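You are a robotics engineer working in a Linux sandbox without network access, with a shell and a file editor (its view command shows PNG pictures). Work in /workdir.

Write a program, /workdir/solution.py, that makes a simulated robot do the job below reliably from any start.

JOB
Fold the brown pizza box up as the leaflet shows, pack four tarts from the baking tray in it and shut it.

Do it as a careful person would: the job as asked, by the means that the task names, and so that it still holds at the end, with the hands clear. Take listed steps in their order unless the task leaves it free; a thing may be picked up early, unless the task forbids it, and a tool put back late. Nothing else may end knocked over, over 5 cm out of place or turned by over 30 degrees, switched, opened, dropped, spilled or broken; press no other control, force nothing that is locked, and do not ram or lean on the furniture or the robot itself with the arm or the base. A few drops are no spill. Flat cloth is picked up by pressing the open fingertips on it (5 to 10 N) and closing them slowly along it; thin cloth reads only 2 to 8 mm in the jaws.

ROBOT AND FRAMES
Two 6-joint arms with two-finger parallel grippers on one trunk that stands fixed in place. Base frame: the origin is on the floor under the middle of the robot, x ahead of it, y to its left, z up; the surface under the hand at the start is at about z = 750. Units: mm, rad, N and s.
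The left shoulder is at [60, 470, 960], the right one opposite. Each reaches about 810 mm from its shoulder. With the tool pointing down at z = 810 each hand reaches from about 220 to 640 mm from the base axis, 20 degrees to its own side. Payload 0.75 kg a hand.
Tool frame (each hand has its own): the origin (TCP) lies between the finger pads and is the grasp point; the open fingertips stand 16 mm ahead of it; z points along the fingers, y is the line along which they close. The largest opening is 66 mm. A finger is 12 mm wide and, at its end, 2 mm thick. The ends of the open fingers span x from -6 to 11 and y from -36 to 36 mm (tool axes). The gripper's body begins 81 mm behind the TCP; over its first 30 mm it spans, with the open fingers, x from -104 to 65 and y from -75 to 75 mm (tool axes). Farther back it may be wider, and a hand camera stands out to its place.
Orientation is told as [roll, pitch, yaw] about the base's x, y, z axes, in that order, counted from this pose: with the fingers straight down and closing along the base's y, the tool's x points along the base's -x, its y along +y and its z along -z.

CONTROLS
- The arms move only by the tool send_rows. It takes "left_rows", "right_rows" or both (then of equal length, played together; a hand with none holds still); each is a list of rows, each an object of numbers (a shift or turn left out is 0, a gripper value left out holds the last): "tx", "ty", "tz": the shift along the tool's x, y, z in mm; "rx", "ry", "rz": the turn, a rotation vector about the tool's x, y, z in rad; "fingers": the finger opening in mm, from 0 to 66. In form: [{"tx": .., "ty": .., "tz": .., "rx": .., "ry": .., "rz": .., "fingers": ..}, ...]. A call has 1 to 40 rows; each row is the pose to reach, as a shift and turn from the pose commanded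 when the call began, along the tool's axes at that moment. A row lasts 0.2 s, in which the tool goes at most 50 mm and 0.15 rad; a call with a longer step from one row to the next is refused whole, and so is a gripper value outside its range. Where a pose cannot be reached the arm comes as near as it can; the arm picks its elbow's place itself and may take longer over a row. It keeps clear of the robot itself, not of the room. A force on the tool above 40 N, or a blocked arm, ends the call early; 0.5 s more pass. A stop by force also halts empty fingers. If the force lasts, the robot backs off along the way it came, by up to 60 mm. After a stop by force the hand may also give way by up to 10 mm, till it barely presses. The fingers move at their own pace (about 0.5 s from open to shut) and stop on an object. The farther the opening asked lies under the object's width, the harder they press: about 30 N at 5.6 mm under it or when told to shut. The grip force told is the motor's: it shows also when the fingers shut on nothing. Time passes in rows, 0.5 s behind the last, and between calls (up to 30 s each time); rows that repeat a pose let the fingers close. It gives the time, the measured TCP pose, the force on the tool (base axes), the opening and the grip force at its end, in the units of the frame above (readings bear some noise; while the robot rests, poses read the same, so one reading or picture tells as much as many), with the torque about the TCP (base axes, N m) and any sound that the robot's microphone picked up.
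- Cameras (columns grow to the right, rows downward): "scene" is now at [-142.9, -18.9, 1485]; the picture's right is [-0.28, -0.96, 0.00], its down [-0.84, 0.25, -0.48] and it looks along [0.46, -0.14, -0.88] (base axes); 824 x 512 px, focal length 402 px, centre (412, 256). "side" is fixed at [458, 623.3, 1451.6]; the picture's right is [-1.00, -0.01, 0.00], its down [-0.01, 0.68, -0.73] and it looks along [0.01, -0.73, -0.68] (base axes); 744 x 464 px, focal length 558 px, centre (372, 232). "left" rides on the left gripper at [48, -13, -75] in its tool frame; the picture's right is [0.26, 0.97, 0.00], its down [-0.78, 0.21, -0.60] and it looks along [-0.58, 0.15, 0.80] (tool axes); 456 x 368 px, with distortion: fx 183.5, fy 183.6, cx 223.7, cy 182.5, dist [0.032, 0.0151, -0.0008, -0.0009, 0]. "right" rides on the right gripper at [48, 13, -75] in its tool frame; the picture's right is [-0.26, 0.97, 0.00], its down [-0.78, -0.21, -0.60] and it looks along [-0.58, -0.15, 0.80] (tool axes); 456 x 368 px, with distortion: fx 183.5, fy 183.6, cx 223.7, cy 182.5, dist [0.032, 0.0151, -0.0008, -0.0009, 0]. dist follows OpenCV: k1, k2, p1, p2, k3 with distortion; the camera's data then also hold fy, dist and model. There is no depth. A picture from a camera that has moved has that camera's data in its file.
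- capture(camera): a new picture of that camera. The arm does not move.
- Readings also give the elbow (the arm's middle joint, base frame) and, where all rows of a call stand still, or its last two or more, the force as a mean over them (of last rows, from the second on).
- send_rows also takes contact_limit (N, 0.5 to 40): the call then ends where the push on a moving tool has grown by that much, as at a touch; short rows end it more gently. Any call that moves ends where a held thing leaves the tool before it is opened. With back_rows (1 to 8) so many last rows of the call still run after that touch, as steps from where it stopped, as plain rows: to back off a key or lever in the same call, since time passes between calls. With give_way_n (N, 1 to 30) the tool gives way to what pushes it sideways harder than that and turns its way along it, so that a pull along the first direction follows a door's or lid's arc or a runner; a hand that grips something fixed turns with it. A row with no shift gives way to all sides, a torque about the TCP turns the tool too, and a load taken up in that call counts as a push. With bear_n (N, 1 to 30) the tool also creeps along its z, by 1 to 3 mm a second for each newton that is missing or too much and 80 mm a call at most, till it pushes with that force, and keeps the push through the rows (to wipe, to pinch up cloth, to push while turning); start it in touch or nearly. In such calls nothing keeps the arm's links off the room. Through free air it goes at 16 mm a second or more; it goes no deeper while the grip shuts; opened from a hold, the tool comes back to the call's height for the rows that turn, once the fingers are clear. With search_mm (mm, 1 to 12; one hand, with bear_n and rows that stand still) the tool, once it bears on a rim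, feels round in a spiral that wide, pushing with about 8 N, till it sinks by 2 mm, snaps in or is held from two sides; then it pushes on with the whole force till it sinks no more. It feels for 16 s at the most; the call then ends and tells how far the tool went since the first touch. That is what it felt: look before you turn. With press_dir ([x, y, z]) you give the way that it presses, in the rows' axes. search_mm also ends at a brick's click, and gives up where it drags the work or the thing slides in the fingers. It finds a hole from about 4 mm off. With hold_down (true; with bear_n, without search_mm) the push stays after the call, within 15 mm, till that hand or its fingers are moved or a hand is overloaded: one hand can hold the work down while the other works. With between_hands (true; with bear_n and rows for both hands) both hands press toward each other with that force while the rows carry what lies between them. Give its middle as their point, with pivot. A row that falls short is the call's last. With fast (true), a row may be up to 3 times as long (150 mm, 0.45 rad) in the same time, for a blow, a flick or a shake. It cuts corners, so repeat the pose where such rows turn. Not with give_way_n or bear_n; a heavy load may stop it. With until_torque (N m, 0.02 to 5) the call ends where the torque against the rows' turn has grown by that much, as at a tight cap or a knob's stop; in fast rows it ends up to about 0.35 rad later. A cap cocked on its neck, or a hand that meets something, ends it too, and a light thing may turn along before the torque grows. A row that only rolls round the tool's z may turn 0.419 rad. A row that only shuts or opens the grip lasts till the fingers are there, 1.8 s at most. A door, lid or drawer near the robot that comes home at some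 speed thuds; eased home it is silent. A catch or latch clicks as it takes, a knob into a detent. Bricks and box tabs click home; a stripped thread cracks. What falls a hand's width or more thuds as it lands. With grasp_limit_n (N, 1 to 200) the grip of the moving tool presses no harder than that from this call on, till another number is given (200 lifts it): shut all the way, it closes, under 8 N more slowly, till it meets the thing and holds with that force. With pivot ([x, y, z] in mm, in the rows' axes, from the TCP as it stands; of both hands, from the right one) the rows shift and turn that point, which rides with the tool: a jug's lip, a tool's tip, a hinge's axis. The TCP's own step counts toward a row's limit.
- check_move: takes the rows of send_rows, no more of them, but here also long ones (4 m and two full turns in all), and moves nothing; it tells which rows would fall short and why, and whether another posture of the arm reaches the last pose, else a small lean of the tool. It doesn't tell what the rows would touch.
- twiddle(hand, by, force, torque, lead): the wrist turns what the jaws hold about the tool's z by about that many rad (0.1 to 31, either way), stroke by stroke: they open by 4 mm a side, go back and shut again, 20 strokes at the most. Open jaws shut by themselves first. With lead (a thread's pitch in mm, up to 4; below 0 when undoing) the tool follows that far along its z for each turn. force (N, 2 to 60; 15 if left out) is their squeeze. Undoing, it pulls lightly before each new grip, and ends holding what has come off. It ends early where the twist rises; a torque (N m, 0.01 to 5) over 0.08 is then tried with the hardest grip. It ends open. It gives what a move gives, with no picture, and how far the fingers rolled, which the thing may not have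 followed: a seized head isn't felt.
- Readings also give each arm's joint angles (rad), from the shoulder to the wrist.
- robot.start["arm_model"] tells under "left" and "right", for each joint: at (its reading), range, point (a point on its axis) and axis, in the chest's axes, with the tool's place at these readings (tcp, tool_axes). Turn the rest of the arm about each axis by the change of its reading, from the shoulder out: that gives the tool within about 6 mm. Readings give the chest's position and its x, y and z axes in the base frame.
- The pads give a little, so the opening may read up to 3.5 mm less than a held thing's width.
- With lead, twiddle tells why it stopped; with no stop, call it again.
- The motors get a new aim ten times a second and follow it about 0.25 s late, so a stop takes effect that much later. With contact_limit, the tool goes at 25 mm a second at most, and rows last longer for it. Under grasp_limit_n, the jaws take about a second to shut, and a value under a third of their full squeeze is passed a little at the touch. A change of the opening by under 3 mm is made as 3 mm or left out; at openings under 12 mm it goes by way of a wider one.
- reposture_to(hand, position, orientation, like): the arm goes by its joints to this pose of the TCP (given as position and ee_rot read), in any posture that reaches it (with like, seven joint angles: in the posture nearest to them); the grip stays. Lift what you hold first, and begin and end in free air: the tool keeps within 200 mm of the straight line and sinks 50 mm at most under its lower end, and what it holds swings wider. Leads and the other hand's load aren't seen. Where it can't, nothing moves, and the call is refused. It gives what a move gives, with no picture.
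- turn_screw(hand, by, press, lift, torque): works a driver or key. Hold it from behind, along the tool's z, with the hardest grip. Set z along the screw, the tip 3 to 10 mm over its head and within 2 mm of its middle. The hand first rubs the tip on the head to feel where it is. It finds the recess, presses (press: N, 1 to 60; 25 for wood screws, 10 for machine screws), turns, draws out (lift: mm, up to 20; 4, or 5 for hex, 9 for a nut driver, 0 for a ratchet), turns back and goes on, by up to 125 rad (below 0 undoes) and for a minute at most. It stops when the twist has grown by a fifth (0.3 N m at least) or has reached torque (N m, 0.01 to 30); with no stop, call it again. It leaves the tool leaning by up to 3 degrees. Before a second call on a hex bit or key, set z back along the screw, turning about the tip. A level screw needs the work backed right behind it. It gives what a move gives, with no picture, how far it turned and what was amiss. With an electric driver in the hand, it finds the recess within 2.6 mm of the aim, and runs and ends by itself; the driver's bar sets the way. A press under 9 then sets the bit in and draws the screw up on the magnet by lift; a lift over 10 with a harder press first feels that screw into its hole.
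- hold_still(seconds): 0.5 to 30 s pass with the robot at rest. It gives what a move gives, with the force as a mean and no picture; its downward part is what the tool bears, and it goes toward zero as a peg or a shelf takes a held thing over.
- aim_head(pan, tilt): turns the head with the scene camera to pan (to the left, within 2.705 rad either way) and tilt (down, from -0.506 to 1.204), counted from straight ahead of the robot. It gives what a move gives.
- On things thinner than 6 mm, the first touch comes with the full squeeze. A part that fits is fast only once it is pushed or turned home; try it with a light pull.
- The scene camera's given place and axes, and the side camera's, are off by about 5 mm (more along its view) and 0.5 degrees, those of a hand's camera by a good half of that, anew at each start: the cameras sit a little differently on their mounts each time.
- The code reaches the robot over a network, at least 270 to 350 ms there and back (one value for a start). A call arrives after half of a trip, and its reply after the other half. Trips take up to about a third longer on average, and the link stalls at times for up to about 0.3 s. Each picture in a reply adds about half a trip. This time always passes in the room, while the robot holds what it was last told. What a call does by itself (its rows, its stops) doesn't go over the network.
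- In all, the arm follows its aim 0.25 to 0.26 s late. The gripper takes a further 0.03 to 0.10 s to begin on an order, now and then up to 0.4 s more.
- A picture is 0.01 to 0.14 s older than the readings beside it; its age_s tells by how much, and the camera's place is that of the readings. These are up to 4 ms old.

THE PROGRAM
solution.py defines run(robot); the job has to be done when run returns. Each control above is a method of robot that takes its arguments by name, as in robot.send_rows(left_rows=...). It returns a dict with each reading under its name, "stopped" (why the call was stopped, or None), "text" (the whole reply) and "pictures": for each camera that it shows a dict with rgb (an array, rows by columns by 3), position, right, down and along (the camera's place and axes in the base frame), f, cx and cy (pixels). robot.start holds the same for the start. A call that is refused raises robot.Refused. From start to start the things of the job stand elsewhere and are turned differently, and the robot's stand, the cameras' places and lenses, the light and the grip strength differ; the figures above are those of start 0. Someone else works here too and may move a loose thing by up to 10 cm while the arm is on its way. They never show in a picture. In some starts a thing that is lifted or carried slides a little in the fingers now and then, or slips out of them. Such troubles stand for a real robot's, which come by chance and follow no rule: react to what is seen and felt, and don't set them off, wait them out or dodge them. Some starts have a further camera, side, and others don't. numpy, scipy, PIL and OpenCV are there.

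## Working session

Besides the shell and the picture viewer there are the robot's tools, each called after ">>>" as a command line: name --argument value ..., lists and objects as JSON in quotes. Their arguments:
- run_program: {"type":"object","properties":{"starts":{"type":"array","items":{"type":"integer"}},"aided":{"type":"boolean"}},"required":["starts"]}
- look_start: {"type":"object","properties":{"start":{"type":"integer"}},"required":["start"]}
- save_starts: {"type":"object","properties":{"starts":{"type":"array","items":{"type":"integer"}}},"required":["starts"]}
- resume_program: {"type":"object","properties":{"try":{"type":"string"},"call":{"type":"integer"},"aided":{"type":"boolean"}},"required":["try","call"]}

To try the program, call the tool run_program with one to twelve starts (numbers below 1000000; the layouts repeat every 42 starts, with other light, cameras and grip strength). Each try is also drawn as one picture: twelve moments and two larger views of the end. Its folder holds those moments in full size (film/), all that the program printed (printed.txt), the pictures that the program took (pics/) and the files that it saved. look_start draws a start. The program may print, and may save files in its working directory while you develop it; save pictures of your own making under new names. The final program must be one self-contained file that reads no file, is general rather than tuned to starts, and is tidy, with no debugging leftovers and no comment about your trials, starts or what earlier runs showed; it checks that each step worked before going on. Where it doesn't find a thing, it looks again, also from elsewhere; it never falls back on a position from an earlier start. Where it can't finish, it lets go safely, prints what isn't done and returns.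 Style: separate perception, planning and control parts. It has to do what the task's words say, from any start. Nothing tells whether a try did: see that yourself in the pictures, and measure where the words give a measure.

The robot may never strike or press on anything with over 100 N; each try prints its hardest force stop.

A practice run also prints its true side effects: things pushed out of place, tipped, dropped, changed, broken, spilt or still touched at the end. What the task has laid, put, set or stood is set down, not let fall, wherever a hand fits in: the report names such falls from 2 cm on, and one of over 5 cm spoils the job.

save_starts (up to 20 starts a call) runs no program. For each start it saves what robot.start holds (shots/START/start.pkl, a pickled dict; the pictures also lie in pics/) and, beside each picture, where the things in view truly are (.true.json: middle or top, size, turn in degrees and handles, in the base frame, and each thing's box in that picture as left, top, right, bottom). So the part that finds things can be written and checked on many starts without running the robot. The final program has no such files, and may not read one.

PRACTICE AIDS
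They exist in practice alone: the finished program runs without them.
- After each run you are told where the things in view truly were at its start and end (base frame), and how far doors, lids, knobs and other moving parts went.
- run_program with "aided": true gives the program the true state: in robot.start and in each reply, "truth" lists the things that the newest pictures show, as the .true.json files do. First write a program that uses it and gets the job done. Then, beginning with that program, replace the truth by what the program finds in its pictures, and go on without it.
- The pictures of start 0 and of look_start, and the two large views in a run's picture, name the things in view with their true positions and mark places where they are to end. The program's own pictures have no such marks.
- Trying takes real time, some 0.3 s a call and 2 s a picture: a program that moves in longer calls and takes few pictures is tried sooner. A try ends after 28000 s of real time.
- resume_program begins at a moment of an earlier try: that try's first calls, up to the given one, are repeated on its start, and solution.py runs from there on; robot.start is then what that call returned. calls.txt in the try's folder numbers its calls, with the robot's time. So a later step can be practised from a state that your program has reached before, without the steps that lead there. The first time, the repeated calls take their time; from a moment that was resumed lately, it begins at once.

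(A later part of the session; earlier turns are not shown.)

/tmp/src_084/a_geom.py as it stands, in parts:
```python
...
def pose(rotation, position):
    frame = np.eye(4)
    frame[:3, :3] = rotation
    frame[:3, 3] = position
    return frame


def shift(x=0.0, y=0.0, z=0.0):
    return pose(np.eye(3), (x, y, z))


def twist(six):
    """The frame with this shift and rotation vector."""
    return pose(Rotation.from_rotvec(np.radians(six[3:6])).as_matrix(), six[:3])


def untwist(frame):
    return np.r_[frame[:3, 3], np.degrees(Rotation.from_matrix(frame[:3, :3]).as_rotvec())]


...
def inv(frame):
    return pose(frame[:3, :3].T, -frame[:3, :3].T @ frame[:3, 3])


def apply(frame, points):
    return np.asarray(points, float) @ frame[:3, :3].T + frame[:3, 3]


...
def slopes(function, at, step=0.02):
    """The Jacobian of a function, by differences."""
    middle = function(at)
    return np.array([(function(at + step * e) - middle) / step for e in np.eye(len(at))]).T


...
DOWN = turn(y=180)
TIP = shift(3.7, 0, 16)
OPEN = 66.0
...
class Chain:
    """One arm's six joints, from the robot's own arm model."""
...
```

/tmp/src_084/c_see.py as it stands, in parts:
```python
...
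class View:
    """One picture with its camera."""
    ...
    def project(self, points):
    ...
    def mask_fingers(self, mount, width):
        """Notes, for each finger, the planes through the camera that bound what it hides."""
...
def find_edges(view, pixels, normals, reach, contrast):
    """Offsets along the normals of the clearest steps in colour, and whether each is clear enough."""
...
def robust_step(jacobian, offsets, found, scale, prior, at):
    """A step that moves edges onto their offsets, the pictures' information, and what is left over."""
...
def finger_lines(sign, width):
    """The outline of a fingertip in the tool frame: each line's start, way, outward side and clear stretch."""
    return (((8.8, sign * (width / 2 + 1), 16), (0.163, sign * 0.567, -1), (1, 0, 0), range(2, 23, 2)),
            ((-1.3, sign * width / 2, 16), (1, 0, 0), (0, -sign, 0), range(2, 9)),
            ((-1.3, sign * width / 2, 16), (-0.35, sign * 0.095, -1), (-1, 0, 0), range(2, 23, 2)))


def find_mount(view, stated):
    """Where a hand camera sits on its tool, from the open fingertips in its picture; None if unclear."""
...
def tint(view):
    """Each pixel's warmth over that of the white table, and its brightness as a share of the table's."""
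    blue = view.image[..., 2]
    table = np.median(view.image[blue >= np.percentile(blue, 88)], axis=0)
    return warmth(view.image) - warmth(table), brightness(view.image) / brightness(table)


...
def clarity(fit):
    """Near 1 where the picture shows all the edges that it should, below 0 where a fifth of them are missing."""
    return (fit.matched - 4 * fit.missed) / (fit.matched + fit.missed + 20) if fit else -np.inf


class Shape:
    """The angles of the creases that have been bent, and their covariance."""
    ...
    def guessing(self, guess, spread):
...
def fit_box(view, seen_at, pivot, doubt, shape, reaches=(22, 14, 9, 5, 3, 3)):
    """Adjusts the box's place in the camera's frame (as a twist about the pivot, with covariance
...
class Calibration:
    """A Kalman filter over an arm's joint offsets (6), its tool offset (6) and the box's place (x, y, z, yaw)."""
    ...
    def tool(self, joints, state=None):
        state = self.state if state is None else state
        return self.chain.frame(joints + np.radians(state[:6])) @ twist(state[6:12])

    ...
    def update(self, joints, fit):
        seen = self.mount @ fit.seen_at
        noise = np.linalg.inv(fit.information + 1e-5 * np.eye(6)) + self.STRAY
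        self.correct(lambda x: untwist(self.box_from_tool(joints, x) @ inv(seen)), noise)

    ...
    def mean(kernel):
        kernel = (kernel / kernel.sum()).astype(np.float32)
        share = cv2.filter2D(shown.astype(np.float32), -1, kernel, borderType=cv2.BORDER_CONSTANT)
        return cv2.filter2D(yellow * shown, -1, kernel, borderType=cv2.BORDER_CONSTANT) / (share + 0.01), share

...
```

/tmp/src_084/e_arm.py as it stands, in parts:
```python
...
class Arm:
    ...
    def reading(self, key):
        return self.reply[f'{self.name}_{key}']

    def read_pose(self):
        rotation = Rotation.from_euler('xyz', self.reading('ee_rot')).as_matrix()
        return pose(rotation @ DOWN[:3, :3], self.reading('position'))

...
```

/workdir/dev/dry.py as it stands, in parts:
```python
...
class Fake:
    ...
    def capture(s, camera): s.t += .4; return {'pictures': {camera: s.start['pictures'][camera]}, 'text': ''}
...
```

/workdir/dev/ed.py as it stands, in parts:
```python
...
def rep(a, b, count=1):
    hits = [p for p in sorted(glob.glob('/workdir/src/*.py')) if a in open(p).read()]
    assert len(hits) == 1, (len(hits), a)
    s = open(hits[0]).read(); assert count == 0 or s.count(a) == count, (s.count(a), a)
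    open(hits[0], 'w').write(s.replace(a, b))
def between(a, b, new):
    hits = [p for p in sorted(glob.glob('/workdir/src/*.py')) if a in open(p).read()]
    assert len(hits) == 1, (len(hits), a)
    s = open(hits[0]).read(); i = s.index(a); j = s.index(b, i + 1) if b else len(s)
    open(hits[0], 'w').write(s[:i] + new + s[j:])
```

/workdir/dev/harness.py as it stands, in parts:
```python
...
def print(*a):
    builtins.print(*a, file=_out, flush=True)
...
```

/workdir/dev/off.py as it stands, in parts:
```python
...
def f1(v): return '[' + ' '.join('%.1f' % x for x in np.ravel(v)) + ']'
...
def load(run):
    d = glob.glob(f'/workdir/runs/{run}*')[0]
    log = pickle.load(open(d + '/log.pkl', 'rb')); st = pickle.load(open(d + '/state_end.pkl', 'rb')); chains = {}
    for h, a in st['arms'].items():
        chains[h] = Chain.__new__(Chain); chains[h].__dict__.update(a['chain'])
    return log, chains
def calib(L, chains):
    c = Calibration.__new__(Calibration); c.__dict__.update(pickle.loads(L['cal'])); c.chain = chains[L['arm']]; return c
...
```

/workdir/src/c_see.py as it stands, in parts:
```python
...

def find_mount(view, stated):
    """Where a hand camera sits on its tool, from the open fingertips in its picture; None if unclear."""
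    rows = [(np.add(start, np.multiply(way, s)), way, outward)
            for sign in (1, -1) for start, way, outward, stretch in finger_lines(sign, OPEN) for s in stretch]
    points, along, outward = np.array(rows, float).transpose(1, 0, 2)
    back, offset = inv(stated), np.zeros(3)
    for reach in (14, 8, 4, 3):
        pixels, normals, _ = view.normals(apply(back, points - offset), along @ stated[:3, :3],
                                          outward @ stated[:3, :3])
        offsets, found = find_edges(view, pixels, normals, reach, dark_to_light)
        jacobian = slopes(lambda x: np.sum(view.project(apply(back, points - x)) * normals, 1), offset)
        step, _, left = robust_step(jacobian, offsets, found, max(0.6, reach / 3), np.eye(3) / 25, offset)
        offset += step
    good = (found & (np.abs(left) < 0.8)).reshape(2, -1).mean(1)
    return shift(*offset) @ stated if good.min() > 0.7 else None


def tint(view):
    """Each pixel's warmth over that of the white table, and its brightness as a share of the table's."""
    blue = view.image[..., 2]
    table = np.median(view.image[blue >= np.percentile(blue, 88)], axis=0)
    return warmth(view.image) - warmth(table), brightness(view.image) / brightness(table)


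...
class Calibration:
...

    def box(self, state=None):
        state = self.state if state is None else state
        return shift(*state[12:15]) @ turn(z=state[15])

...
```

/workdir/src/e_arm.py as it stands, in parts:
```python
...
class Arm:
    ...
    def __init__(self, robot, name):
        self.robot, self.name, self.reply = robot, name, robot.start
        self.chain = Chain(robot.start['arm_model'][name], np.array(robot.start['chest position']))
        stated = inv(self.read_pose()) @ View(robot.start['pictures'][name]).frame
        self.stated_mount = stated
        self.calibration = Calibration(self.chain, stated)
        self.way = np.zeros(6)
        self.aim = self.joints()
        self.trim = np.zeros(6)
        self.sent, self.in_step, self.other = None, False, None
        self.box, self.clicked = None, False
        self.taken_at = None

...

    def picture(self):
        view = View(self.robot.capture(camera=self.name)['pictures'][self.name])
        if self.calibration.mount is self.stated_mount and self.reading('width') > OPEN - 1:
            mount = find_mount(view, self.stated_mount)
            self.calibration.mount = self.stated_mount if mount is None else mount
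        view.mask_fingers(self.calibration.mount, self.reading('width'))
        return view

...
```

>>> run_program --starts '[95,56,90]' --aided true

```text
start 95: the program ran to its end; ended at 49 s after 37 calls; force stops 1, the hardest at 40 N; side effects: tart box is still touched; picture: runs/086_start95/film.png
truly, at the start (base frame, mm): brown pizza box middle [421.0, -241.0, 751.0], turned 148.0 degrees; tart middle [582.0, 196.0, 764.0], turned 14.0 degrees; brown pizza box inside top [420.0, -243.0, 753.0], turned 148.0 degrees; tart middle [498.0, 189.0, 764.0], turned -86.0 degrees; tart middle [504.0, 106.0, 764.0], turned -36.0 degrees; tart middle [588.0, 112.0, 764.0], turned 64.0 degrees; brown pizza box right side middle [328.0, -182.0, 751.0], turned to 0.0 degrees (shut 90.0, open 0.0); brown pizza box right front ear middle [391.0, -83.0, 751.0], turned to 0.0 degrees (shut 90.0, open 0.0); brown pizza box front wall middle [483.0, -143.0, 751.0], turned to -0.0 degrees (shut 90.0, open 0.0); brown pizza box right back ear middle [266.0, -279.0, 751.0], turned to 0.0 degrees (shut 90.0, open 0.0); brown pizza box wall top middle [498.0, -120.0, 751.0], turned to -0.0 degrees (shut 90.0, open 0.0); brown pizza box inner wall middle [513.0, -98.0, 751.0], turned to -0.0 degrees (shut 90.0, open 0.0); brown pizza box back wall middle [359.0, -339.0, 751.0], turned to -0.0 degrees (shut 90.0, open 0.0); baking tray middle [543.0, 151.0, 754.0], turned -86.0 degrees; brown pizza box left side middle [515.0, -301.0, 751.0], turned to -0.0 degrees (shut 90.0, open 0.0); brown pizza box left front ear middle [578.0, -201.0, 751.0], turned to -0.0 degrees (shut 90.0, open 0.0)
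truly, at the end (base frame, mm): brown pizza box middle [422.0, -241.0, 751.0], turned 147.0 degrees; tart middle [582.0, 196.0, 764.0], turned 14.0 degrees; brown pizza box inside top [421.0, -242.0, 753.0], turned 147.0 degrees; tart middle [498.0, 189.0, 764.0], turned -86.0 degrees; tart middle [504.0, 106.0, 764.0], turned -36.0 degrees; tart middle [588.0, 112.0, 764.0], turned 64.0 degrees; brown pizza box back wall middle [360.0, -338.0, 752.0], turned to 0.0 degrees (shut 90.0, open 0.0); brown pizza box right side middle [329.0, -181.0, 752.0], turned to 0.2 degrees (shut 90.0, open 0.0); brown pizza box right back ear middle [267.0, -278.0, 752.0], turned to 0.3 degrees (shut 90.0, open 0.0); brown pizza box left side middle [516.0, -300.0, 752.0], turned to 0.6 degrees (shut 90.0, open 0.0); brown pizza box left back ear middle [453.0, -397.0, 752.0], turned to 0.3 degrees (shut 90.0, open 0.0); brown pizza box front wall middle [485.0, -143.0, 752.0], turned to 0.2 degrees (shut 90.0, open 0.0); brown pizza box lid middle [301.0, -431.0, 752.0], turned to -0.0 degrees (shut 90.0, open 0.0); brown pizza box right front ear middle [392.0, -82.0, 752.0], turned to 0.2 degrees (shut 90.0, open 0.0); brown pizza box wall top middle [499.0, -120.0, 752.0], turned to 0.0 degrees (shut 90.0, open 0.0); brown pizza box right lid wing middle [214.0, -380.0, 752.0], turned to -0.0 degrees (shut 90.0, open 0.0)
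truly, parts that move: brown pizza box right side turns from 90 (shut) to 0 (open) degrees: 0 at the start, 0 to 0.2 on the way, 0.2 at the end; brown pizza box right front ear turns from 90 (shut) to 0 (open) degrees: 0 at the start, 0 to 0.2 on the way, 0.2 at the end; brown pizza box front wall turns from 90 (shut) to 0 (open) degrees: -0 at the start, -0 to 0.3 on the way, 0.2 at the end; brown pizza box right back ear turns from 90 (shut) to 0 (open) degrees: 0 at the start, 0 to 0.3 on the way, 0.3 at the end; brown pizza box wall top turns from 90 (shut) to 0 (open) degrees: -0 at the start, -0 to -0 on the way, 0 at the end; brown pizza box inner wall turns from 90 (shut) to 0 (open) degrees: -0 at the start, -0 to -0 on the way, -0 at the end; brown pizza box back wall turns from 90 (shut) to 0 (open) degrees: -0 at the start, -0 to 0.1 on the way, 0 at the end; brown pizza box left side turns from 90 (shut) to 0 (open) degrees: -0 at the start, -0 to 0.6 on the way, 0.6 at the end

start 56: the program ran to its end; ended at 64 s after 45 calls; force stops 0; side effects: none; picture: runs/086_start56/film.png
truly, at the start (base frame, mm): brown pizza box middle [409.0, -345.0, 751.0], turned -152.0 degrees; tart middle [371.0, -13.0, 764.0], turned 38.0 degrees; brown pizza box inside top [410.0, -347.0, 753.0], turned -152.0 degrees; tart middle [438.0, 39.0, 764.0], turned 88.0 degrees; tart middle [320.0, 54.0, 764.0], turned 138.0 degrees; tart middle [386.0, 105.0, 764.0], turned -172.0 degrees; baking tray middle [379.0, 46.0, 754.0], turned 38.0 degrees; brown pizza box left side middle [507.0, -294.0, 751.0], turned to 0.0 degrees (shut 90.0, open 0.0); brown pizza box back wall middle [463.0, -448.0, 751.0], turned to -0.0 degrees (shut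 90.0, open 0.0); brown pizza box left back ear middle [560.0, -396.0, 751.0], turned to 0.0 degrees (shut 90.0, open 0.0); brown pizza box front wall middle [355.0, -243.0, 751.0], turned to -0.0 degrees (shut 90.0, open 0.0); brown pizza box right side middle [311.0, -397.0, 751.0], turned to 0.0 degrees (shut 90.0, open 0.0); brown pizza box left front ear middle [452.0, -190.0, 751.0], turned to -0.0 degrees (shut 90.0, open 0.0); brown pizza box right back ear middle [365.0, -499.0, 751.0], turned to 0.0 degrees (shut 90.0, open 0.0); brown pizza box wall top middle [343.0, -219.0, 751.0], turned to -0.0 degrees (shut 90.0, open 0.0); brown pizza box lid middle [514.0, -546.0, 751.0], turned to 0.0 degrees (shut 90.0, open 0.0)
truly, at the end (base frame, mm): brown pizza box middle [410.0, -346.0, 751.0], turned -152.0 degrees; tart middle [371.0, -13.0, 764.0], turned 38.0 degrees; brown pizza box inside top [410.0, -347.0, 753.0], turned -152.0 degrees; tart middle [438.0, 39.0, 764.0], turned 88.0 degrees; tart middle [320.0, 54.0, 764.0], turned 138.0 degrees; tart middle [386.0, 105.0, 764.0], turned -172.0 degrees; brown pizza box back wall middle [463.0, -448.0, 752.0], turned to 0.0 degrees (shut 90.0, open 0.0); brown pizza box right side middle [312.0, -397.0, 752.0], turned to 0.4 degrees (shut 90.0, open 0.0); brown pizza box right back ear middle [365.0, -499.0, 752.0], turned to 0.7 degrees (shut 90.0, open 0.0); brown pizza box left side middle [508.0, -295.0, 752.0], turned to 0.4 degrees (shut 90.0, open 0.0); brown pizza box left back ear middle [561.0, -397.0, 752.0], turned to 0.3 degrees (shut 90.0, open 0.0); brown pizza box front wall middle [356.0, -243.0, 752.0], turned to 0.4 degrees (shut 90.0, open 0.0); brown pizza box lid middle [515.0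, -546.0, 752.0], turned to -0.0 degrees (shut 90.0, open 0.0); brown pizza box right lid wing middle [427.0, -596.0, 752.0], turned to 0.1 degrees (shut 90.0, open 0.0); brown pizza box right front ear middle [257.0, -293.0, 752.0], turned to 0.2 degrees (shut 90.0, open 0.0); brown pizza box wall top middle [343.0, -219.0, 752.0], turned to -0.0 degrees (shut 90.0, open 0.0)
truly, parts that move: brown pizza box left side turns from 90 (shut) to 0 (open) degrees: 0 at the start, 0 to 0.4 on the way, 0.4 at the end; brown pizza box back wall turns from 90 (shut) to 0 (open) degrees: -0 at the start, -0 to 0.6 on the way, 0 at the end; brown pizza box left back ear turns from 90 (shut) to 0 (open) degrees: 0 at the start, 0 to 0.3 on the way, 0.3 at the end; brown pizza box front wall turns from 90 (shut) to 0 (open) degrees: -0 at the start, -0 to 0.9 on the way, 0.4 at the end; brown pizza box right side turns from 90 (shut) to 0 (open) degrees: 0 at the start, 0 to 0.4 on the way, 0.4 at the end; brown pizza box left front ear turns from 90 (shut) to 0 (open) degrees: -0 at the start, -0 to -0 on the way, -0 at the end; brown pizza box right back ear turns from 90 (shut) to 0 (open) degrees: 0 at the start, 0 to 0.7 on the way, 0.7 at the end; brown pizza box wall top turns from 90 (shut) to 0 (open) degrees: -0 at the start, -0 to -0 on the way, -0 at the end

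start 90: the program ran to its end; ended at 63 s after 43 calls; force stops 0; side effects: none; picture: runs/086_start90/film.png
truly, at the start (base frame, mm): brown pizza box middle [366.0, -313.0, 751.0], turned 168.0 degrees; tart middle [309.0, 50.0, 764.0], turned -118.0 degrees; brown pizza box inside top [366.0, -314.0, 753.0], turned 168.0 degrees; tart middle [396.0, -31.0, 764.0], turned 92.0 degrees; tart middle [393.0, 53.0, 764.0], turned 142.0 degrees; tart middle [312.0, -34.0, 764.0], turned -168.0 degrees; baking tray middle [352.0, 10.0, 754.0], turned 92.0 degrees; brown pizza box inner wall middle [400.0, -146.0, 751.0], turned to 0.0 degrees (shut 90.0, open 0.0); brown pizza box wall top middle [395.0, -172.0, 751.0], turned to -0.0 degrees (shut 90.0, open 0.0); brown pizza box right front ear middle [281.0, -175.0, 751.0], turned to -0.0 degrees (shut 90.0, open 0.0); brown pizza box front wall middle [389.0, -199.0, 751.0], turned to -0.0 degrees (shut 90.0, open 0.0); brown pizza box right side middle [258.0, -290.0, 751.0], turned to 0.0 degrees (shut 90.0, open 0.0); brown pizza box left front ear middle [498.0, -220.0, 751.0], turned to -0.0 degrees (shut 90.0, open 0.0); red towel middle [366.0, 340.0, 771.0], its own corners [[396.0, 391.0, 751.0], [410.0, 277.0, 751.0], [364.0, 302.0, 787.0], [339.0, 446.0, 751.0]], 27% lying open; brown pizza box left side middle [474.0, -335.0, 751.0], turned to 0.0 degrees (shut 90.0, open 0.0); brown pizza box back wall middle [343.0, -426.0, 751.0], turned to -0.0 degrees (shut 90.0, open 0.0)
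truly, at the end (base frame, mm): brown pizza box middle [367.0, -312.0, 751.0], turned 168.0 degrees; tart middle [309.0, 50.0, 764.0], turned -118.0 degrees; brown pizza box inside top [366.0, -314.0, 753.0], turned 168.0 degrees; tart middle [396.0, -31.0, 764.0], turned 92.0 degrees; tart middle [393.0, 53.0, 764.0], turned 142.0 degrees; tart middle [312.0, -34.0, 764.0], turned -168.0 degrees; brown pizza box back wall middle [343.0, -426.0, 752.0], turned to 0.0 degrees (shut 90.0, open 0.0); brown pizza box right back ear middle [235.0, -403.0, 752.0], turned to 0.4 degrees (shut 90.0, open 0.0); brown pizza box right side middle [258.0, -290.0, 752.0], turned to 0.3 degrees (shut 90.0, open 0.0); brown pizza box left back ear middle [451.0, -448.0, 752.0], turned to 0.4 degrees (shut 90.0, open 0.0); brown pizza box left side middle [475.0, -335.0, 752.0], turned to 0.3 degrees (shut 90.0, open 0.0); brown pizza box lid middle [321.0, -534.0, 752.0], turned to -0.0 degrees (shut 90.0, open 0.0); brown pizza box front wall middle [390.0, -199.0, 752.0], turned to 1.0 degrees (shut 90.0, open 0.0); brown pizza box right lid wing middle [221.0, -516.0, 752.0], turned to 0.0 degrees (shut 90.0, open 0.0); brown pizza box right front ear middle [282.0, -175.0, 752.0], turned to 0.2 degrees (shut 90.0, open 0.0); brown pizza box wall top middle [396.0, -172.0, 752.0], turned to -0.0 degrees (shut 90.0, open 0.0)
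truly, parts that move: brown pizza box inner wall turns from 90 (shut) to 0 (open) degrees: 0 at the start, 0 to 0 on the way, 0 at the end; brown pizza box wall top turns from 90 (shut) to 0 (open) degrees: -0 at the start, -0 to -0 on the way, -0 at the end; brown pizza box right front ear turns from 90 (shut) to 0 (open) degrees: -0 at the start, -0 to 0.2 on the way, 0.2 at the end; brown pizza box front wall turns from 90 (shut) to 0 (open) degrees: -0 at the start, -0 to 1 on the way, 1 at the end; brown pizza box right side turns from 90 (shut) to 0 (open) degrees: 0 at the start, 0 to 0.3 on the way, 0.3 at the end; brown pizza box left front ear turns from 90 (shut) to 0 (open) degrees: -0 at the start, -0 to -0 on the way, -0 at the end; brown pizza box left side turns from 90 (shut) to 0 (open) degrees: 0 at the start, 0 to 0.3 on the way, 0.3 at the end; brown pizza box back wall turns from 90 (shut) to 0 (open) degrees: -0 at the start, -0 to 0.2 on the way, 0 at the end
```

```bash
cd /workdir && for s in 95 56 90; do echo "-- $s"; grep -v "lookR\|scan" runs/086_start$s/out.txt | cut -c1-170; done
```

```text
-- 95
12 searched -0.89 [437 -247 -32] T[421 -241 -32]
14 140 kin [-21.1 -60.9 142.0] pic [-16.1 -56.5 135.6] 118 17 rot [-0.3 -0.4 -0.3] F [-2 -0 0] w 66.1 None
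16 105 kin [-19.9 -59.8 107.8] pic [-14.8 -52.1 101.7] 117 17 rot [-0.3 0.1 -0.2] F [-0 1 2] w 66.1 None
18 70 kin [-20.0 -60.3 74.0] pic [-14.8 -55.7 68.1] 99 15 rot [-0.4 -0.2 -0.3] F [1 1 2] w 66.1 None
20 40 kin [-19.6 -59.3 43.5] pic [-14.8 -54.9 37.7] 89 4 rot [-0.3 -0.3 -0.3] F [0 1 2] w 66.1 None
22 20 kin [-19.3 -59.0 22.8] pic [-14.6 -54.9 17.3] 78 3 rot [-0.3 -0.3 -0.3] F [-0 0 1] w 66.1 None
24 10 kin [-19.5 -59.4 13.1] pic [-14.9 -55.1 7.5] 72 4 rot [-0.2 -0.3 -0.2] F [1 0 2] w 66.1 None
8 [-20.5 -59.8 10.8] [0 -0 1] [0.9 13.7]
6 [-21.0 -60.3 8.6] [0 0 1] [1.1 10.7]
4 [-20.8 -60.2 8.2] [-2 -1 8] [7.6 -18.6]
2 [-20.6 -60.1 8.1] [-4 -2 17] [16.6 -4.3]
29 touch kin [-20.6 -60.1 8.1] pic [-16.5 -56.5 2.9] 68 4 rot [-0.2 -0.4 -0.2] F [-4 -2 17] w 65.8 None
shut 8 [-20.5 -60.5 9.8] [-0 -0 2]
shut 6 [-20.3 -60.2 8.2] [0 1 1]
shut 4 [-20.2 -60.2 8.1] [-2 -0 11]
shut 2 [-20.2 -60.2 8.0] [-3 -2 14]
shut 0 [-20.1 -60.2 8.0] [-7 -4 20]
   STOP 36 stopped in row 2 (right hand): the force on the tool passed its limit  [2.1, -0.2, 4.5]
FAILURE the right arm was stopped in row 2 (right hand): the force on the tool passed its limit at 40 N (the readings are from after the stop); the commanded pose is now 
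real 33 s
-- 56
18 140 kin [-19.3 -59.6 143.1] pic [-18.9 -55.3 142.3] 124 10 rot [-0.1 0.5 -0.0] F [0 1 1] w 66.1 [3.2 -1.1 -4.0]
20 105 kin [-19.8 -59.9 107.3] pic [-18.8 -55.3 106.7] 120 14 rot [-0.1 0.6 -0.0] F [1 0 2] w 66.1 None
22 70 kin [-20.2 -59.4 74.5] pic [-18.9 -60.0 74.0] 105 20 rot [-0.3 0.2 -0.1] F [0 -0 2] w 66.1 None
24 40 kin [-20.0 -59.9 44.7] pic [-19.1 -60.3 43.7] 92 4 rot [-0.2 0.2 0.0] F [1 0 1] w 66.1 None
26 20 kin [-19.3 -60.4 24.0] pic [-17.9 -61.2 22.9] 81 4 rot [-0.3 0.2 0.1] F [0 0 1] w 66.1 [3.2 -1.1 -3.8]
28 10 kin [-20.1 -60.7 12.6] pic [-18.5 -61.7 11.3] 71 4 rot [-0.3 0.2 0.0] F [0 1 2] w 66.1 [3.1 -1.1 -3.8]
8 [-19.7 -61.0 11.5] [0 -0 1] [1.0 43.1]
6 [-19.6 -60.9 11.0] [0 -0 1] [0.9 43.7]
4 [-19.7 -61.0 8.5] [-0 -0 1] [1.1 33.1]
2 [-19.4 -60.6 6.3] [0 0 1] [1.3 33.7]
0 [-19.8 -60.6 4.9] [1 -0 3] [3.4 46.7]
-2 [-19.7 -60.7 4.7] [-3 0 14] [13.5 35.7]
-4 [-19.6 -60.8 4.4] [-7 -2 20] [20.4 21.5]
36 touch kin [-19.6 -60.8 4.4] pic [-16.7 -61.6 2.9] 69 4 rot [-0.4 0.2 -0.2] F [-7 -2 20] w 66.1 None
shut 8 [-22.0 -59.6 11.3] [-2 -1 1]
shut 6 [-21.6 -59.9 9.3] [-1 -1 1]
shut 4 [-21.7 -59.7 6.4] [-1 0 2]
shut 2 [-21.1 -59.8 4.8] [-3 -1 5]
shut 0 [-21.0 -59.9 4.8] [-4 -1 8]
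shut -2 [-20.1 -60.1 4.5] [-5 -1 12]
shut -4 [-19.6 -60.3 4.4] [-6 -2 19]
real 41 s
-- 90
16 140 kin [-20.2 -59.7 142.4] pic [-20.6 -58.2 142.8] 128 9 rot [0.0 0.2 0.2] F [2 1 1] w 65.9 [-1.7 -1.3 1.8]
18 105 kin [-20.2 -59.1 108.4] pic [-19.8 -58.8 108.3] 125 9 rot [-0.1 0.1 0.0] F [1 -0 2] w 65.9 [-1.7 -1.3 1.9]
20 70 kin [-20.4 -60.0 73.4] pic [-20.0 -63.5 73.8] 104 17 rot [-0.1 -0.2 0.1] F [-1 -1 1] w 65.9 [-1.8 -1.3 2.0]
22 40 kin [-18.9 -58.9 43.7] pic [-18.6 -63.1 44.3] 92 5 rot [-0.1 -0.4 0.1] F [1 0 2] w 65.9 [-1.8 -1.3 2.0]
24 20 kin [-19.1 -59.4 23.4] pic [-18.5 -64.0 23.8] 79 5 rot [-0.2 -0.3 0.0] F [1 0 1] w 65.9 [-1.7 -1.3 1.9]
26 10 kin [-19.0 -59.6 13.6] pic [-16.8 -63.5 13.4] 72 4 rot [-0.3 -0.4 -0.2] F [1 -1 1] w 65.9 [-1.7 -1.3 1.9]
8 [-20.0 -60.0 11.1] [2 -1 2] [2.1 39.9]
6 [-19.9 -60.1 8.9] [0 -0 1] [1.3 21.5]
4 [-20.6 -60.7 6.4] [-0 -1 3] [2.6 17.0]
2 [-20.5 -60.3 4.4] [0 0 1] [0.9 42.2]
0 [-20.5 -60.4 2.3] [0 0 2] [2.3 2.6]
-2 [-20.1 -60.3 2.1] [-2 -2 10] [9.7 -22.3]
-4 [-20.0 -60.2 1.9] [-5 -3 21] [20.6 -15.6]
34 touch kin [-20.0 -60.2 1.9] pic [-18.1 -64.5 1.8] 69 4 rot [-0.2 -0.4 -0.3] F [-5 -3 21] w 65.6 [-1.4 -1.3 1.0]
shut 8 [-20.5 -59.8 10.2] [-1 0 2]
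shut 6 [-20.9 -60.3 7.7] [-1 -1 1]
shut 4 [-21.6 -60.6 6.0] [-0 -0 2]
shut 2 [-21.3 -60.4 3.5] [-0 -2 2]
shut 0 [-20.8 -60.1 3.0] [0 0 2]
shut -2 [-20.8 -60.1 2.2] [-2 -1 13]
shut -4 [-20.6 -60.0 2.1] [-4 -3 23]
real 40 s
```

```bash
cd /workdir && cat > /tmp/m4.py <<'E'
exec(open('dev/off.py').read())
from multiprocessing import Pool
def job(d):
    log=pickle.load(open(d+'/log.pkl','rb')); st=pickle.load(open(d+'/state_end.pkl','rb')); chains={}
    for h,a in st['arms'].items(): chains[h]=Chain.__new__(Chain); chains[h].__dict__.update(a['chain'])
    out=d[5:]
    for arm in ('right','left'):
        Ls=[L for L in log['looks'] if L['arm']==arm and L['pic'] is not None]; stated=st['arms'][arm]['stated_mount']
        late=sum(np.allclose(L['mount'],stated) for L in Ls)
        delta=np.linalg.norm((st['arms'][arm]['calibration']['mount']-stated)[:3,3])
        P=list(zip(Ls,Ls[1:])); P=P[4::max(len(P)//7,1)] if arm=='right' else P[2::2]
        res=[]
        for L,N in P:
            c=calib(N,chains); c.mount=L['mount']; v=View(L['pic']); v.mask_fingers(c.mount,L['width'])
            seen=inv(c.tool(L['joints'])@c.mount)@L['after'][0]; sh=Shape().guessing(L['after'][1],2)
            a=fit_box(v,seen,inv(c.mount),c.STRAY,sh,(3,3)); b=fit_box(v,seen,inv(c.mount),np.diag(np.square([6,6,6,1,1,1.])),sh,(14,9,5,3,3))
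            if a and b:
                dd=(inv(b.seen_at)@inv(c.mount)@TIP-inv(a.seen_at)@inv(c.mount)@TIP)[:3,3]
                res.append((clarity(b)-clarity(a),dd[2]))
        res=np.array(res)
        out+='  %s late%d d%.0f gain %.2f/%.2f dz %.1f'%(arm[0],late,delta,np.median(res[:,0]),res[:,0].max(),np.median(res[:,1]))
    return out
if __name__=='__main__':
    for r in Pool(2).map(job,sorted(glob.glob('runs/084_start*')+glob.glob('runs/083_start*'))): print(r)
E
export OMP_NUM_THREADS=1; time python3 /tmp/m4.py
```

```text
multiprocessing.pool.RemoteTraceback: 
"""
Traceback (most recent call last):
  File "/tmp/m4.py", line 21, in job
    out+='  %s late%d d%.0f gain %.2f/%.2f dz %.1f'%(arm[0],late,delta,np.median(res[:,0]),res[:,0].max(),np.median(res[:,1]))
                                                                                 ~~~^^^^^
IndexError: too many indices for array: array is 1-dimensional, but 2 were indexed
"""

The above exception was the direct cause of the following exception:

Traceback (most recent call last):
  File "/tmp/m4.py", line 24, in <module>
    for r in Pool(2).map(job,sorted(glob.glob('runs/084_start*')+glob.glob('runs/083_start*'))): print(r)
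             ~~~~~~~~~~~^^^^^^^^^^^^^^^^^^^^^^^^^^^^^^^^^^^^^^^^^^^^^^^^^^^^^^^^^^^^^^^^^^^^^^^
IndexError: too many indices for array: array is 1-dimensional, but 2 were indexed

real	0m17.728s
user	0m31.709s
sys	0m1.353s
```

```bash
cd /workdir && sed -i 's/        res=np.array(res)/        res=np.array(res or [(0,0)])/' /tmp/m4.py; export OMP_NUM_THREADS=1; time python3 /tmp/m4.py
```

```text
083_start102  r late0 d2 gain 0.00/0.03 dz 0.2  l late0 d10 gain -0.02/0.07 dz 0.2
083_start114  r late0 d3 gain 0.00/0.02 dz -0.1  l late1 d4 gain 0.02/0.06 dz 0.2
083_start193  r late0 d1 gain 0.01/0.10 dz -0.1  l late1 d5 gain 0.03/0.07 dz -0.0
083_start43  r late0 d5 gain 0.02/0.08 dz -0.1  l late1 d6 gain 0.06/0.12 dz 0.7
083_start50  r late0 d3 gain 0.00/0.02 dz -0.1  l late1 d5 gain 0.00/0.00 dz -0.2
083_start56  r late1 d5 gain 0.05/1.74 dz -0.5  l late0 d0 gain 0.00/0.00 dz 0.0
083_start58  r late0 d6 gain 0.00/0.12 dz 0.4  l late1 d9 gain 0.00/0.05 dz -0.4
083_start62  r late0 d8 gain 0.00/0.04 dz -0.2  l late9 d4 gain 0.07/0.09 dz 0.3
083_start66  r late0 d2 gain -0.06/0.00 dz -0.1  l late1 d2 gain -0.00/0.02 dz 0.3
083_start70  r late0 d2 gain 0.00/0.09 dz -0.1  l late0 d5 gain 0.00/0.05 dz 0.3
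083_start73  r late0 d7 gain -0.00/0.19 dz -0.2  l late1 d2 gain 0.02/0.10 dz 0.2
083_start84  r late0 d3 gain 0.00/0.06 dz -0.0  l late1 d3 gain -0.04/0.11 dz -0.3
084_start101  r late0 d4 gain 0.00/0.03 dz 0.1  l late1 d5 gain 0.02/0.09 dz 0.5
084_start105  r late0 d2 gain 0.03/0.41 dz 0.1  l late1 d2 gain 0.02/0.07 dz 0.3
084_start111  r late0 d5 gain -0.00/0.65 dz -0.2  l late0 d4 gain 0.03/0.15 dz 0.9
084_start56  r late1 d5 gain 0.01/0.17 dz -0.3  l late0 d3 gain 0.02/0.09 dz -0.4
084_start85  r late0 d5 gain 0.03/0.10 dz -0.4  l late1 d5 gain 0.02/0.05 dz -0.2
084_start87  r late0 d1 gain 0.01/0.23 dz -0.2  l late1 d6 gain -0.02/0.06 dz -0.0
084_start90  r late0 d3 gain 0.01/0.07 dz -0.1  l late1 d2 gain 0.02/0.17 dz -0.1
084_start91  r late0 d1 gain 0.00/0.17 dz -0.1  l late9 d4 gain 0.00/0.04 dz -0.0
084_start93  r late0 d7 gain 0.00/0.05 dz 0.2  l late0 d2 gain -0.02/0.02 dz 0.0
084_start95  r late1 d12 gain 0.18/0.64 dz -3.4  l late1 d3 gain 0.02/0.18 dz 0.3
084_start97  r late0 d1 gain 0.00/0.07 dz -0.1  l late1 d4 gain 0.00/0.02 dz 0.3
084_start98  r late0 d1 gain 0.02/0.17 dz -0.1  l late1 d5 gain 0.00/0.05 dz -0.2
real	0m18.732s
user	0m34.032s
sys	0m0.755s
```

```bash
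cd /workdir && cat > /tmp/m5.py <<'E'
exec(open('dev/off.py').read())
for d in sorted(glob.glob('runs/084_start*')+glob.glob('runs/083_start*')):
    st=pickle.load(open(d+'/state_end.pkl','rb')); out=d[5:]
    for arm in ('right','left'):
        j=json.load(open(f'{d}/pics/000_{arm}.json')); j['rgb']=np.array(Image.open(f'{d}/pics/000_{arm}.png').convert('RGB'))
        stated=st['arms'][arm]['stated_mount']; m=find_mount(View(j),stated)
        out+='  %s %s'%(arm[0],None if m is None else f1((m-st['arms'][arm]['calibration']['mount'])[:3,3]))
    print(out)
E
python3 /tmp/m5.py; cat dev/ed.py
```

```text
083_start102  r [0.0 -0.0 0.1]  l [0.0 0.0 0.1]
083_start114  r [-0.0 0.0 -0.0]  l [-0.0 0.0 0.1]
083_start193  r [-0.0 -0.0 0.0]  l [-0.1 0.0 0.1]
083_start43  r [-0.0 0.0 -0.2]  l [0.0 -0.0 0.0]
083_start50  r [-0.0 -0.0 0.1]  l [-0.0 0.0 0.1]
083_start56  r [-0.0 0.0 -0.0]  l [1.4 -0.3 -2.6]
083_start58  r [-0.0 -0.0 0.0]  l [-0.0 -0.0 0.3]
083_start62  r [0.0 -0.1 0.1]  l [0.0 0.1 0.0]
083_start66  r [0.0 -0.0 0.0]  l [-0.0 0.0 0.1]
083_start70  r [0.1 -0.1 -0.1]  l [0.0 -0.0 -0.1]
083_start73  r [0.0 -0.0 0.1]  l [-0.0 0.0 0.1]
083_start84  r [-0.0 -0.0 0.0]  l [-0.0 0.0 0.2]
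084_start101  r [-0.0 -0.0 0.0]  l [0.0 -0.1 -0.3]
084_start105  r [-0.0 -0.0 0.2]  l [-0.1 0.0 0.4]
084_start111  r [-0.0 -0.0 -0.0]  l [0.0 -0.0 0.0]
084_start56  r [-0.0 0.0 -0.0]  l [-0.0 -0.0 -0.1]
084_start85  r [0.0 0.0 0.0]  l [-0.1 0.0 0.2]
084_start87  r [-0.0 -0.0 0.1]  l [-0.0 -0.0 0.1]
084_start90  r [0.0 -0.0 0.0]  l [-0.0 0.0 0.3]
084_start91  r [0.0 -0.0 -0.0]  l [-0.2 0.0 0.2]
084_start93  r [-0.1 -0.0 0.1]  l [0.0 -0.0 -0.1]
084_start95  r None  l [-0.1 0.0 0.2]
084_start97  r [0.0 -0.0 0.1]  l [-0.0 0.0 0.2]
084_start98  r [-0.0 0.0 0.1]  l [-0.0 -0.0 0.1]
import glob
def rep(a, b, count=1):
    hits = [p for p in sorted(glob.glob('/workdir/src/*.py')) if a in open(p).read()]
    assert len(hits) == 1, (len(hits), a)
    s = open(hits[0]).read(); assert count == 0 or s.count(a) == count, (s.count(a), a)
    open(hits[0], 'w').write(s.replace(a, b))
def between(a, b, new):
    hits = [p for p in sorted(glob.glob('/workdir/src/*.py')) if a in open(p).read()]
    assert len(hits) == 1, (len(hits), a)
    s = open(hits[0]).read(); i = s.index(a); j = s.index(b, i + 1) if b else len(s)
    open(hits[0], 'w').write(s[:i] + new + s[j:])
```

```bash
cd /workdir && cat > /tmp/e1.py <<'E'
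exec(open('dev/ed.py').read())
between('def find_mount(view, stated):', 'def tint(view):', '''def find_mount(view, stated):
    """Where a hand camera sits on its tool, from the open fingertips in its picture; None if unclear."""
    rows = [(np.add(start, np.multiply(way, s)), way, outward)
            for sign in (1, -1) for start, way, outward, stretch in finger_lines(sign, OPEN) for s in stretch]
    points, along, outward = np.array(rows, float).transpose(1, 0, 2)
    back = inv(stated)
    for ahead in (0, -8, 8):
        offset = ahead * stated[:3, 2]
        for reach in (14, 8, 4, 3):
            pixels, normals, _ = view.normals(apply(back, points - offset), along @ stated[:3, :3],
                                              outward @ stated[:3, :3])
            offsets, found = find_edges(view, pixels, normals, reach, dark_to_light)
            jacobian = slopes(lambda x: np.sum(view.project(apply(back, points - x)) * normals, 1), offset)
            step, _, left = robust_step(jacobian, offsets, found, max(0.6, reach / 3), np.eye(3) / 64, offset)
            offset += step
        if (found & (np.abs(left) < 0.8)).reshape(2, -1).mean(1).min() > 0.7:
            return shift(*offset) @ stated
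    return None


''')
rep('''    def box(self, state=None):
        state = self.state if state is None else state
        return shift(*state[12:15])''', '''    def remount(self, mount):
        """Takes a better place of the camera on the tool; where the looks so far have put the camera, it stays."""
        self.state[6:12] = untwist(twist(self.state[6:12]) @ self.mount @ inv(mount))
        self.mount = mount

    def box(self, state=None):
        state = self.state if state is None else state
        return shift(*state[12:15])''')
rep('''        stated = inv(self.read_pose()) @ View(robot.start['pictures'][name]).frame
        self.stated_mount = stated
        self.calibration = Calibration(self.chain, stated)
''', '''        view = View(robot.start['pictures'][name])
        self.stated_mount = inv(self.read_pose()) @ view.frame
        self.calibration = Calibration(self.chain, self.seen_mount(view))
''')
rep('''    def picture(self):
        view = View(self.robot.capture(camera=self.name)['pictures'][self.name])
        if self.calibration.mount is self.stated_mount and self.reading('width') > OPEN - 1:
            mount = find_mount(view, self.stated_mount)
            self.calibration.mount = self.stated_mount if mount is None else mount
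''', '''    def seen_mount(self, view):
        """The camera's place on the tool as the open fingers show it, or else as stated."""
        mount = find_mount(view, self.stated_mount) if self.reading('width') > OPEN - 1 else None
        return self.stated_mount if mount is None else mount

    def picture(self):
        view = View(self.robot.capture(camera=self.name)['pictures'][self.name])
        if self.calibration.mount is self.stated_mount:
            self.calibration.remount(self.seen_mount(view))
''')
E
python3 /tmp/e1.py && python3 /tmp/m5.py | grep -i "none\|start95\|start56"; cat > /tmp/m6.py <<'E'
exec(open('dev/off.py').read())
bad=n=none=0
for d in sorted(glob.glob('runs/084_start*')):
    st=pickle.load(open(d+'/state_end.pkl','rb')); log=pickle.load(open(d+'/log.pkl','rb'))
    for L in log['looks'][::3]:
        if L['width']<65 or L['pic'] is None: continue
        a=st['arms'][L['arm']]; m=find_mount(View(L['pic']),a['stated_mount']); n+=1
        if m is None: none+=1
        elif np.linalg.norm((m-a['calibration']['mount'])[:3,3])>1.2: bad+=1; print(d,L['n'],f1((m-a['calibration']['mount'])[:3,3]))
print(n,none,bad)
for d in sorted(glob.glob('shots/*/start.pkl'))+[]:
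    st=pickle.load(open(d,'rb')); o=[]
    for h in ('left','right'):
        v=View(st['pictures'][h]); R=Rotation.from_euler('xyz',st[h+'_ee_rot']).as_matrix(); P=pose(R@DOWN[:3,:3],st[h+'_position'])
        m=find_mount(v,inv(P)@v.frame); o.append(m is not None)
    print(d[6:-10],o,st['left_width'],st['right_width'],end='; ')
E
python3 /tmp/m6.py
```

```text
083_start56  r [0.0 0.0 -0.1]  l [1.4 -0.3 -2.7]
084_start56  r [0.0 0.0 -0.1]  l [0.0 -0.0 -0.1]
084_start95  r [0.0 -0.0 -0.1]  l [-0.1 0.0 0.2]
runs/084_start101 195 [0.6 0.2 -1.3]
runs/084_start97 33 [0.7 0.2 -1.6]
428 244 2
0 [True, True] 66.0 66.0; 1 [True, True] 66.0 66.0; 10 [True, True] 65.9 65.9; 11 [True, True] 66.0 66.0; 12 [True, True] 65.9 65.9; 13 [True, True] 65.9 65.9; 14 [True, True] 66.0 66.0; 15 [True, True] 65.9 65.9; 16 [True, True] 66.0 66.0; 17 [True, True] 65.9 65.9; 18 [True, True] 65.9 65.9; 19 [True, True] 66.0 66.0; 2 [True, True] 65.9 65.9; 3 [True, True] 65.9 65.9; 4 [True, True] 66.1 66.1; 5 [True, True] 66.0 66.0; 6 [False, True] 66.1 66.1; 7 [True, True] 66.0 66.0; 8 [True, True] 65.9 65.9; 9 [True, True] 66.0 66.0; 
```

```bash
cd /workdir && sed -n '/^# ---- the tarts/,/^# ---- shut/p' src/d_plan.py; sed -n '/^def level_map/,$p' src/c_see.py
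```

```text
# ---- the tarts ----

TARTS = 4
TART_PLACES = [(-31, -25), (31, -25), (31, 36), (-31, 36)]
TART_IN_BOX = CARD + TART_HEIGHT
TART_CARRIED, TART_OVER_WALL = TART_HEIGHT + 32, TART_HEIGHT + 60


def tart_grip(middle, yaw, lean=0.0):
    """The tip frame that holds a tart by its rim, given the middle of its top."""
    return shift(*middle) @ turn(z=yaw) @ turn(y=-lean) @ DOWN @ shift(z=14)


def in_box(box, tart):
    return np.abs(apply(inv(box), tart)[:2]).max() < 80


def beside_box(box, tart):
    x, y, _ = apply(inv(box), tart)
    return y > 105 or (y > -60 and abs(x) > 105)


def clear_yaw(box, tart, yaw):
    """The hand's yaw for a tart: close to the box, its fingers must shut along the wall."""
    x, y, _ = np.abs(apply(inv(box), tart))
    return yaw if max(x, y) > 145 else heading(box) + math.copysign(90, yaw) * (y > x)


def free_place(packed):
    """The next place in the box, given the places of the tarts that are in it."""
    def gap(place):
        return min([np.linalg.norm(tart[:2] - place) for tart in packed], default=np.inf)

    spare = [(x, y) for y in range(-35, 46, 5) for x in range(-45, 46, 5)]
    return next((place for place in TART_PLACES if gap(place) > 2 * TART_RADIUS + 2), None) or max(spare, key=gap)


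def handover_places(box, edge, tray_places, tarts):
    """Where a tart can be put down for the other hand (base frame): free places on the tray, then on the table."""
    table = [np.array([x, y, TABLE + TART_HEIGHT]) for x in np.arange(edge + 35, 560, 10) for y in range(-110, 140, 10)]
    table = [place for place in table if all(np.linalg.norm(place - other) > 100 for other in tray_places)]
    table.sort(key=lambda place: np.linalg.norm(place[:2] - (380, -20)))
    return [place for place in tray_places + table
            if apply(inv(box), place)[1] > 148 and all(np.linalg.norm(place - tart) > 70 for tart in tarts)]


def straight(a, b, fingers=None, pace=18.0):
    change = untwist(inv(a) @ b)
    count = int(max(np.linalg.norm(change[:3]) / pace, np.linalg.norm(change[3:]) / 6)) + 1
    return [Step(blend(a, b, share), fingers) for share in np.arange(1, count + 1) / count]
def level_map(view, camera, image, corner, size, height, gap):
    """An image resampled on a level grid of the base frame: the grid, its values and where the picture shows it."""
    grid = np.dstack([*np.mgrid[:size[0]:gap, :size[1]:gap], np.zeros(np.ceil(np.divide(size, gap)).astype(int))])
    grid += (*corner, height)
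    points = apply(inv(camera), grid)
    return grid, view.sample(view.project(points), image), view.shows(points)


def find_tarts(view, camera):
    """The middles of the tarts' tops, clearest first: discs that are yellower than what is round them."""
    grid, yellow, shown = level_map(view, camera, yellowness(view.image), (210, -480), (490, 860), TART_TOP, 2)
    radius = np.hypot(*np.mgrid[-17:18, -17:18]) * 2

    def mean(kernel):
        kernel = (kernel / kernel.sum()).astype(np.float32)
        share = cv2.filter2D(shown.astype(np.float32), -1, kernel, borderType=cv2.BORDER_CONSTANT)
        return cv2.filter2D(yellow * shown, -1, kernel, borderType=cv2.BORDER_CONSTANT) / (share + 0.01), share

    (disc, share), (ring, _) = mean(radius < TART_RADIUS - 2), mean((radius > TART_RADIUS + 1) & (radius < 34))
    score, tarts = (disc - ring) * (share > 0.7), []
    while score.max() > 0.145:
        best = np.unravel_index(score.argmax(), score.shape)
        tarts.append(grid[best])
        SC.append(round(float(score[best]), 2))  #D
        score[np.linalg.norm(grid - grid[best], axis=-1) < 1.6 * TART_RADIUS] = 0
    return tarts


def pastry_to_ground(inner, outer):
    return (warmth(inner) - warmth(outer)) / 0.12


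def fit_tart(view, camera, middle):
    """The middle of a tart's top, from its rim in a near picture; None if the rim is unclear."""
    outward = np.array([(cos(a), sin(a), 0) for a in range(0, 360, 6)])
    back, offset = inv(camera), np.zeros(3)
    along = np.cross((0, 0, 1), outward) @ camera[:3, :3]

    def rim(x):
        return apply(back, middle + (x[0], x[1], 0) + outward * (TART_RADIUS + x[2]))

    for reach in (8, 5, 3):
        pixels, normals, _ = view.normals(rim(offset), along, outward @ camera[:3, :3])
        offsets, found = find_edges(view, pixels, normals, reach, pastry_to_ground)
        found &= view.shows(rim(offset), 5)
        jacobian = slopes(lambda x: np.sum(view.project(rim(x)) * normals, 1), offset)
        step, _, left = robust_step(jacobian, offsets, found, max(1.5, reach / 3), np.diag([0.02, 0.02, 0.5]), offset)
        offset += step
    return middle + (offset[0], offset[1], 0) if (found & (np.abs(left) < 2.5)).mean() > 0.4 else None


def table_edge(view):
    """The x of the table's front edge: the farthest long line at which the picture darkens toward the robot."""
    grid, light, shown = level_map(view, view.frame, tint(view)[1], (180, -700), (260, 1000), TABLE, 2)
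    rise = np.median((light[6:] - light[:-6]) / (light[6:] + 0.05) * shown[6:] * shown[:-6], axis=1)
    return grid[:-6, 0, 0][rise > 0.12].max(initial=grid[0, 0, 0])
```

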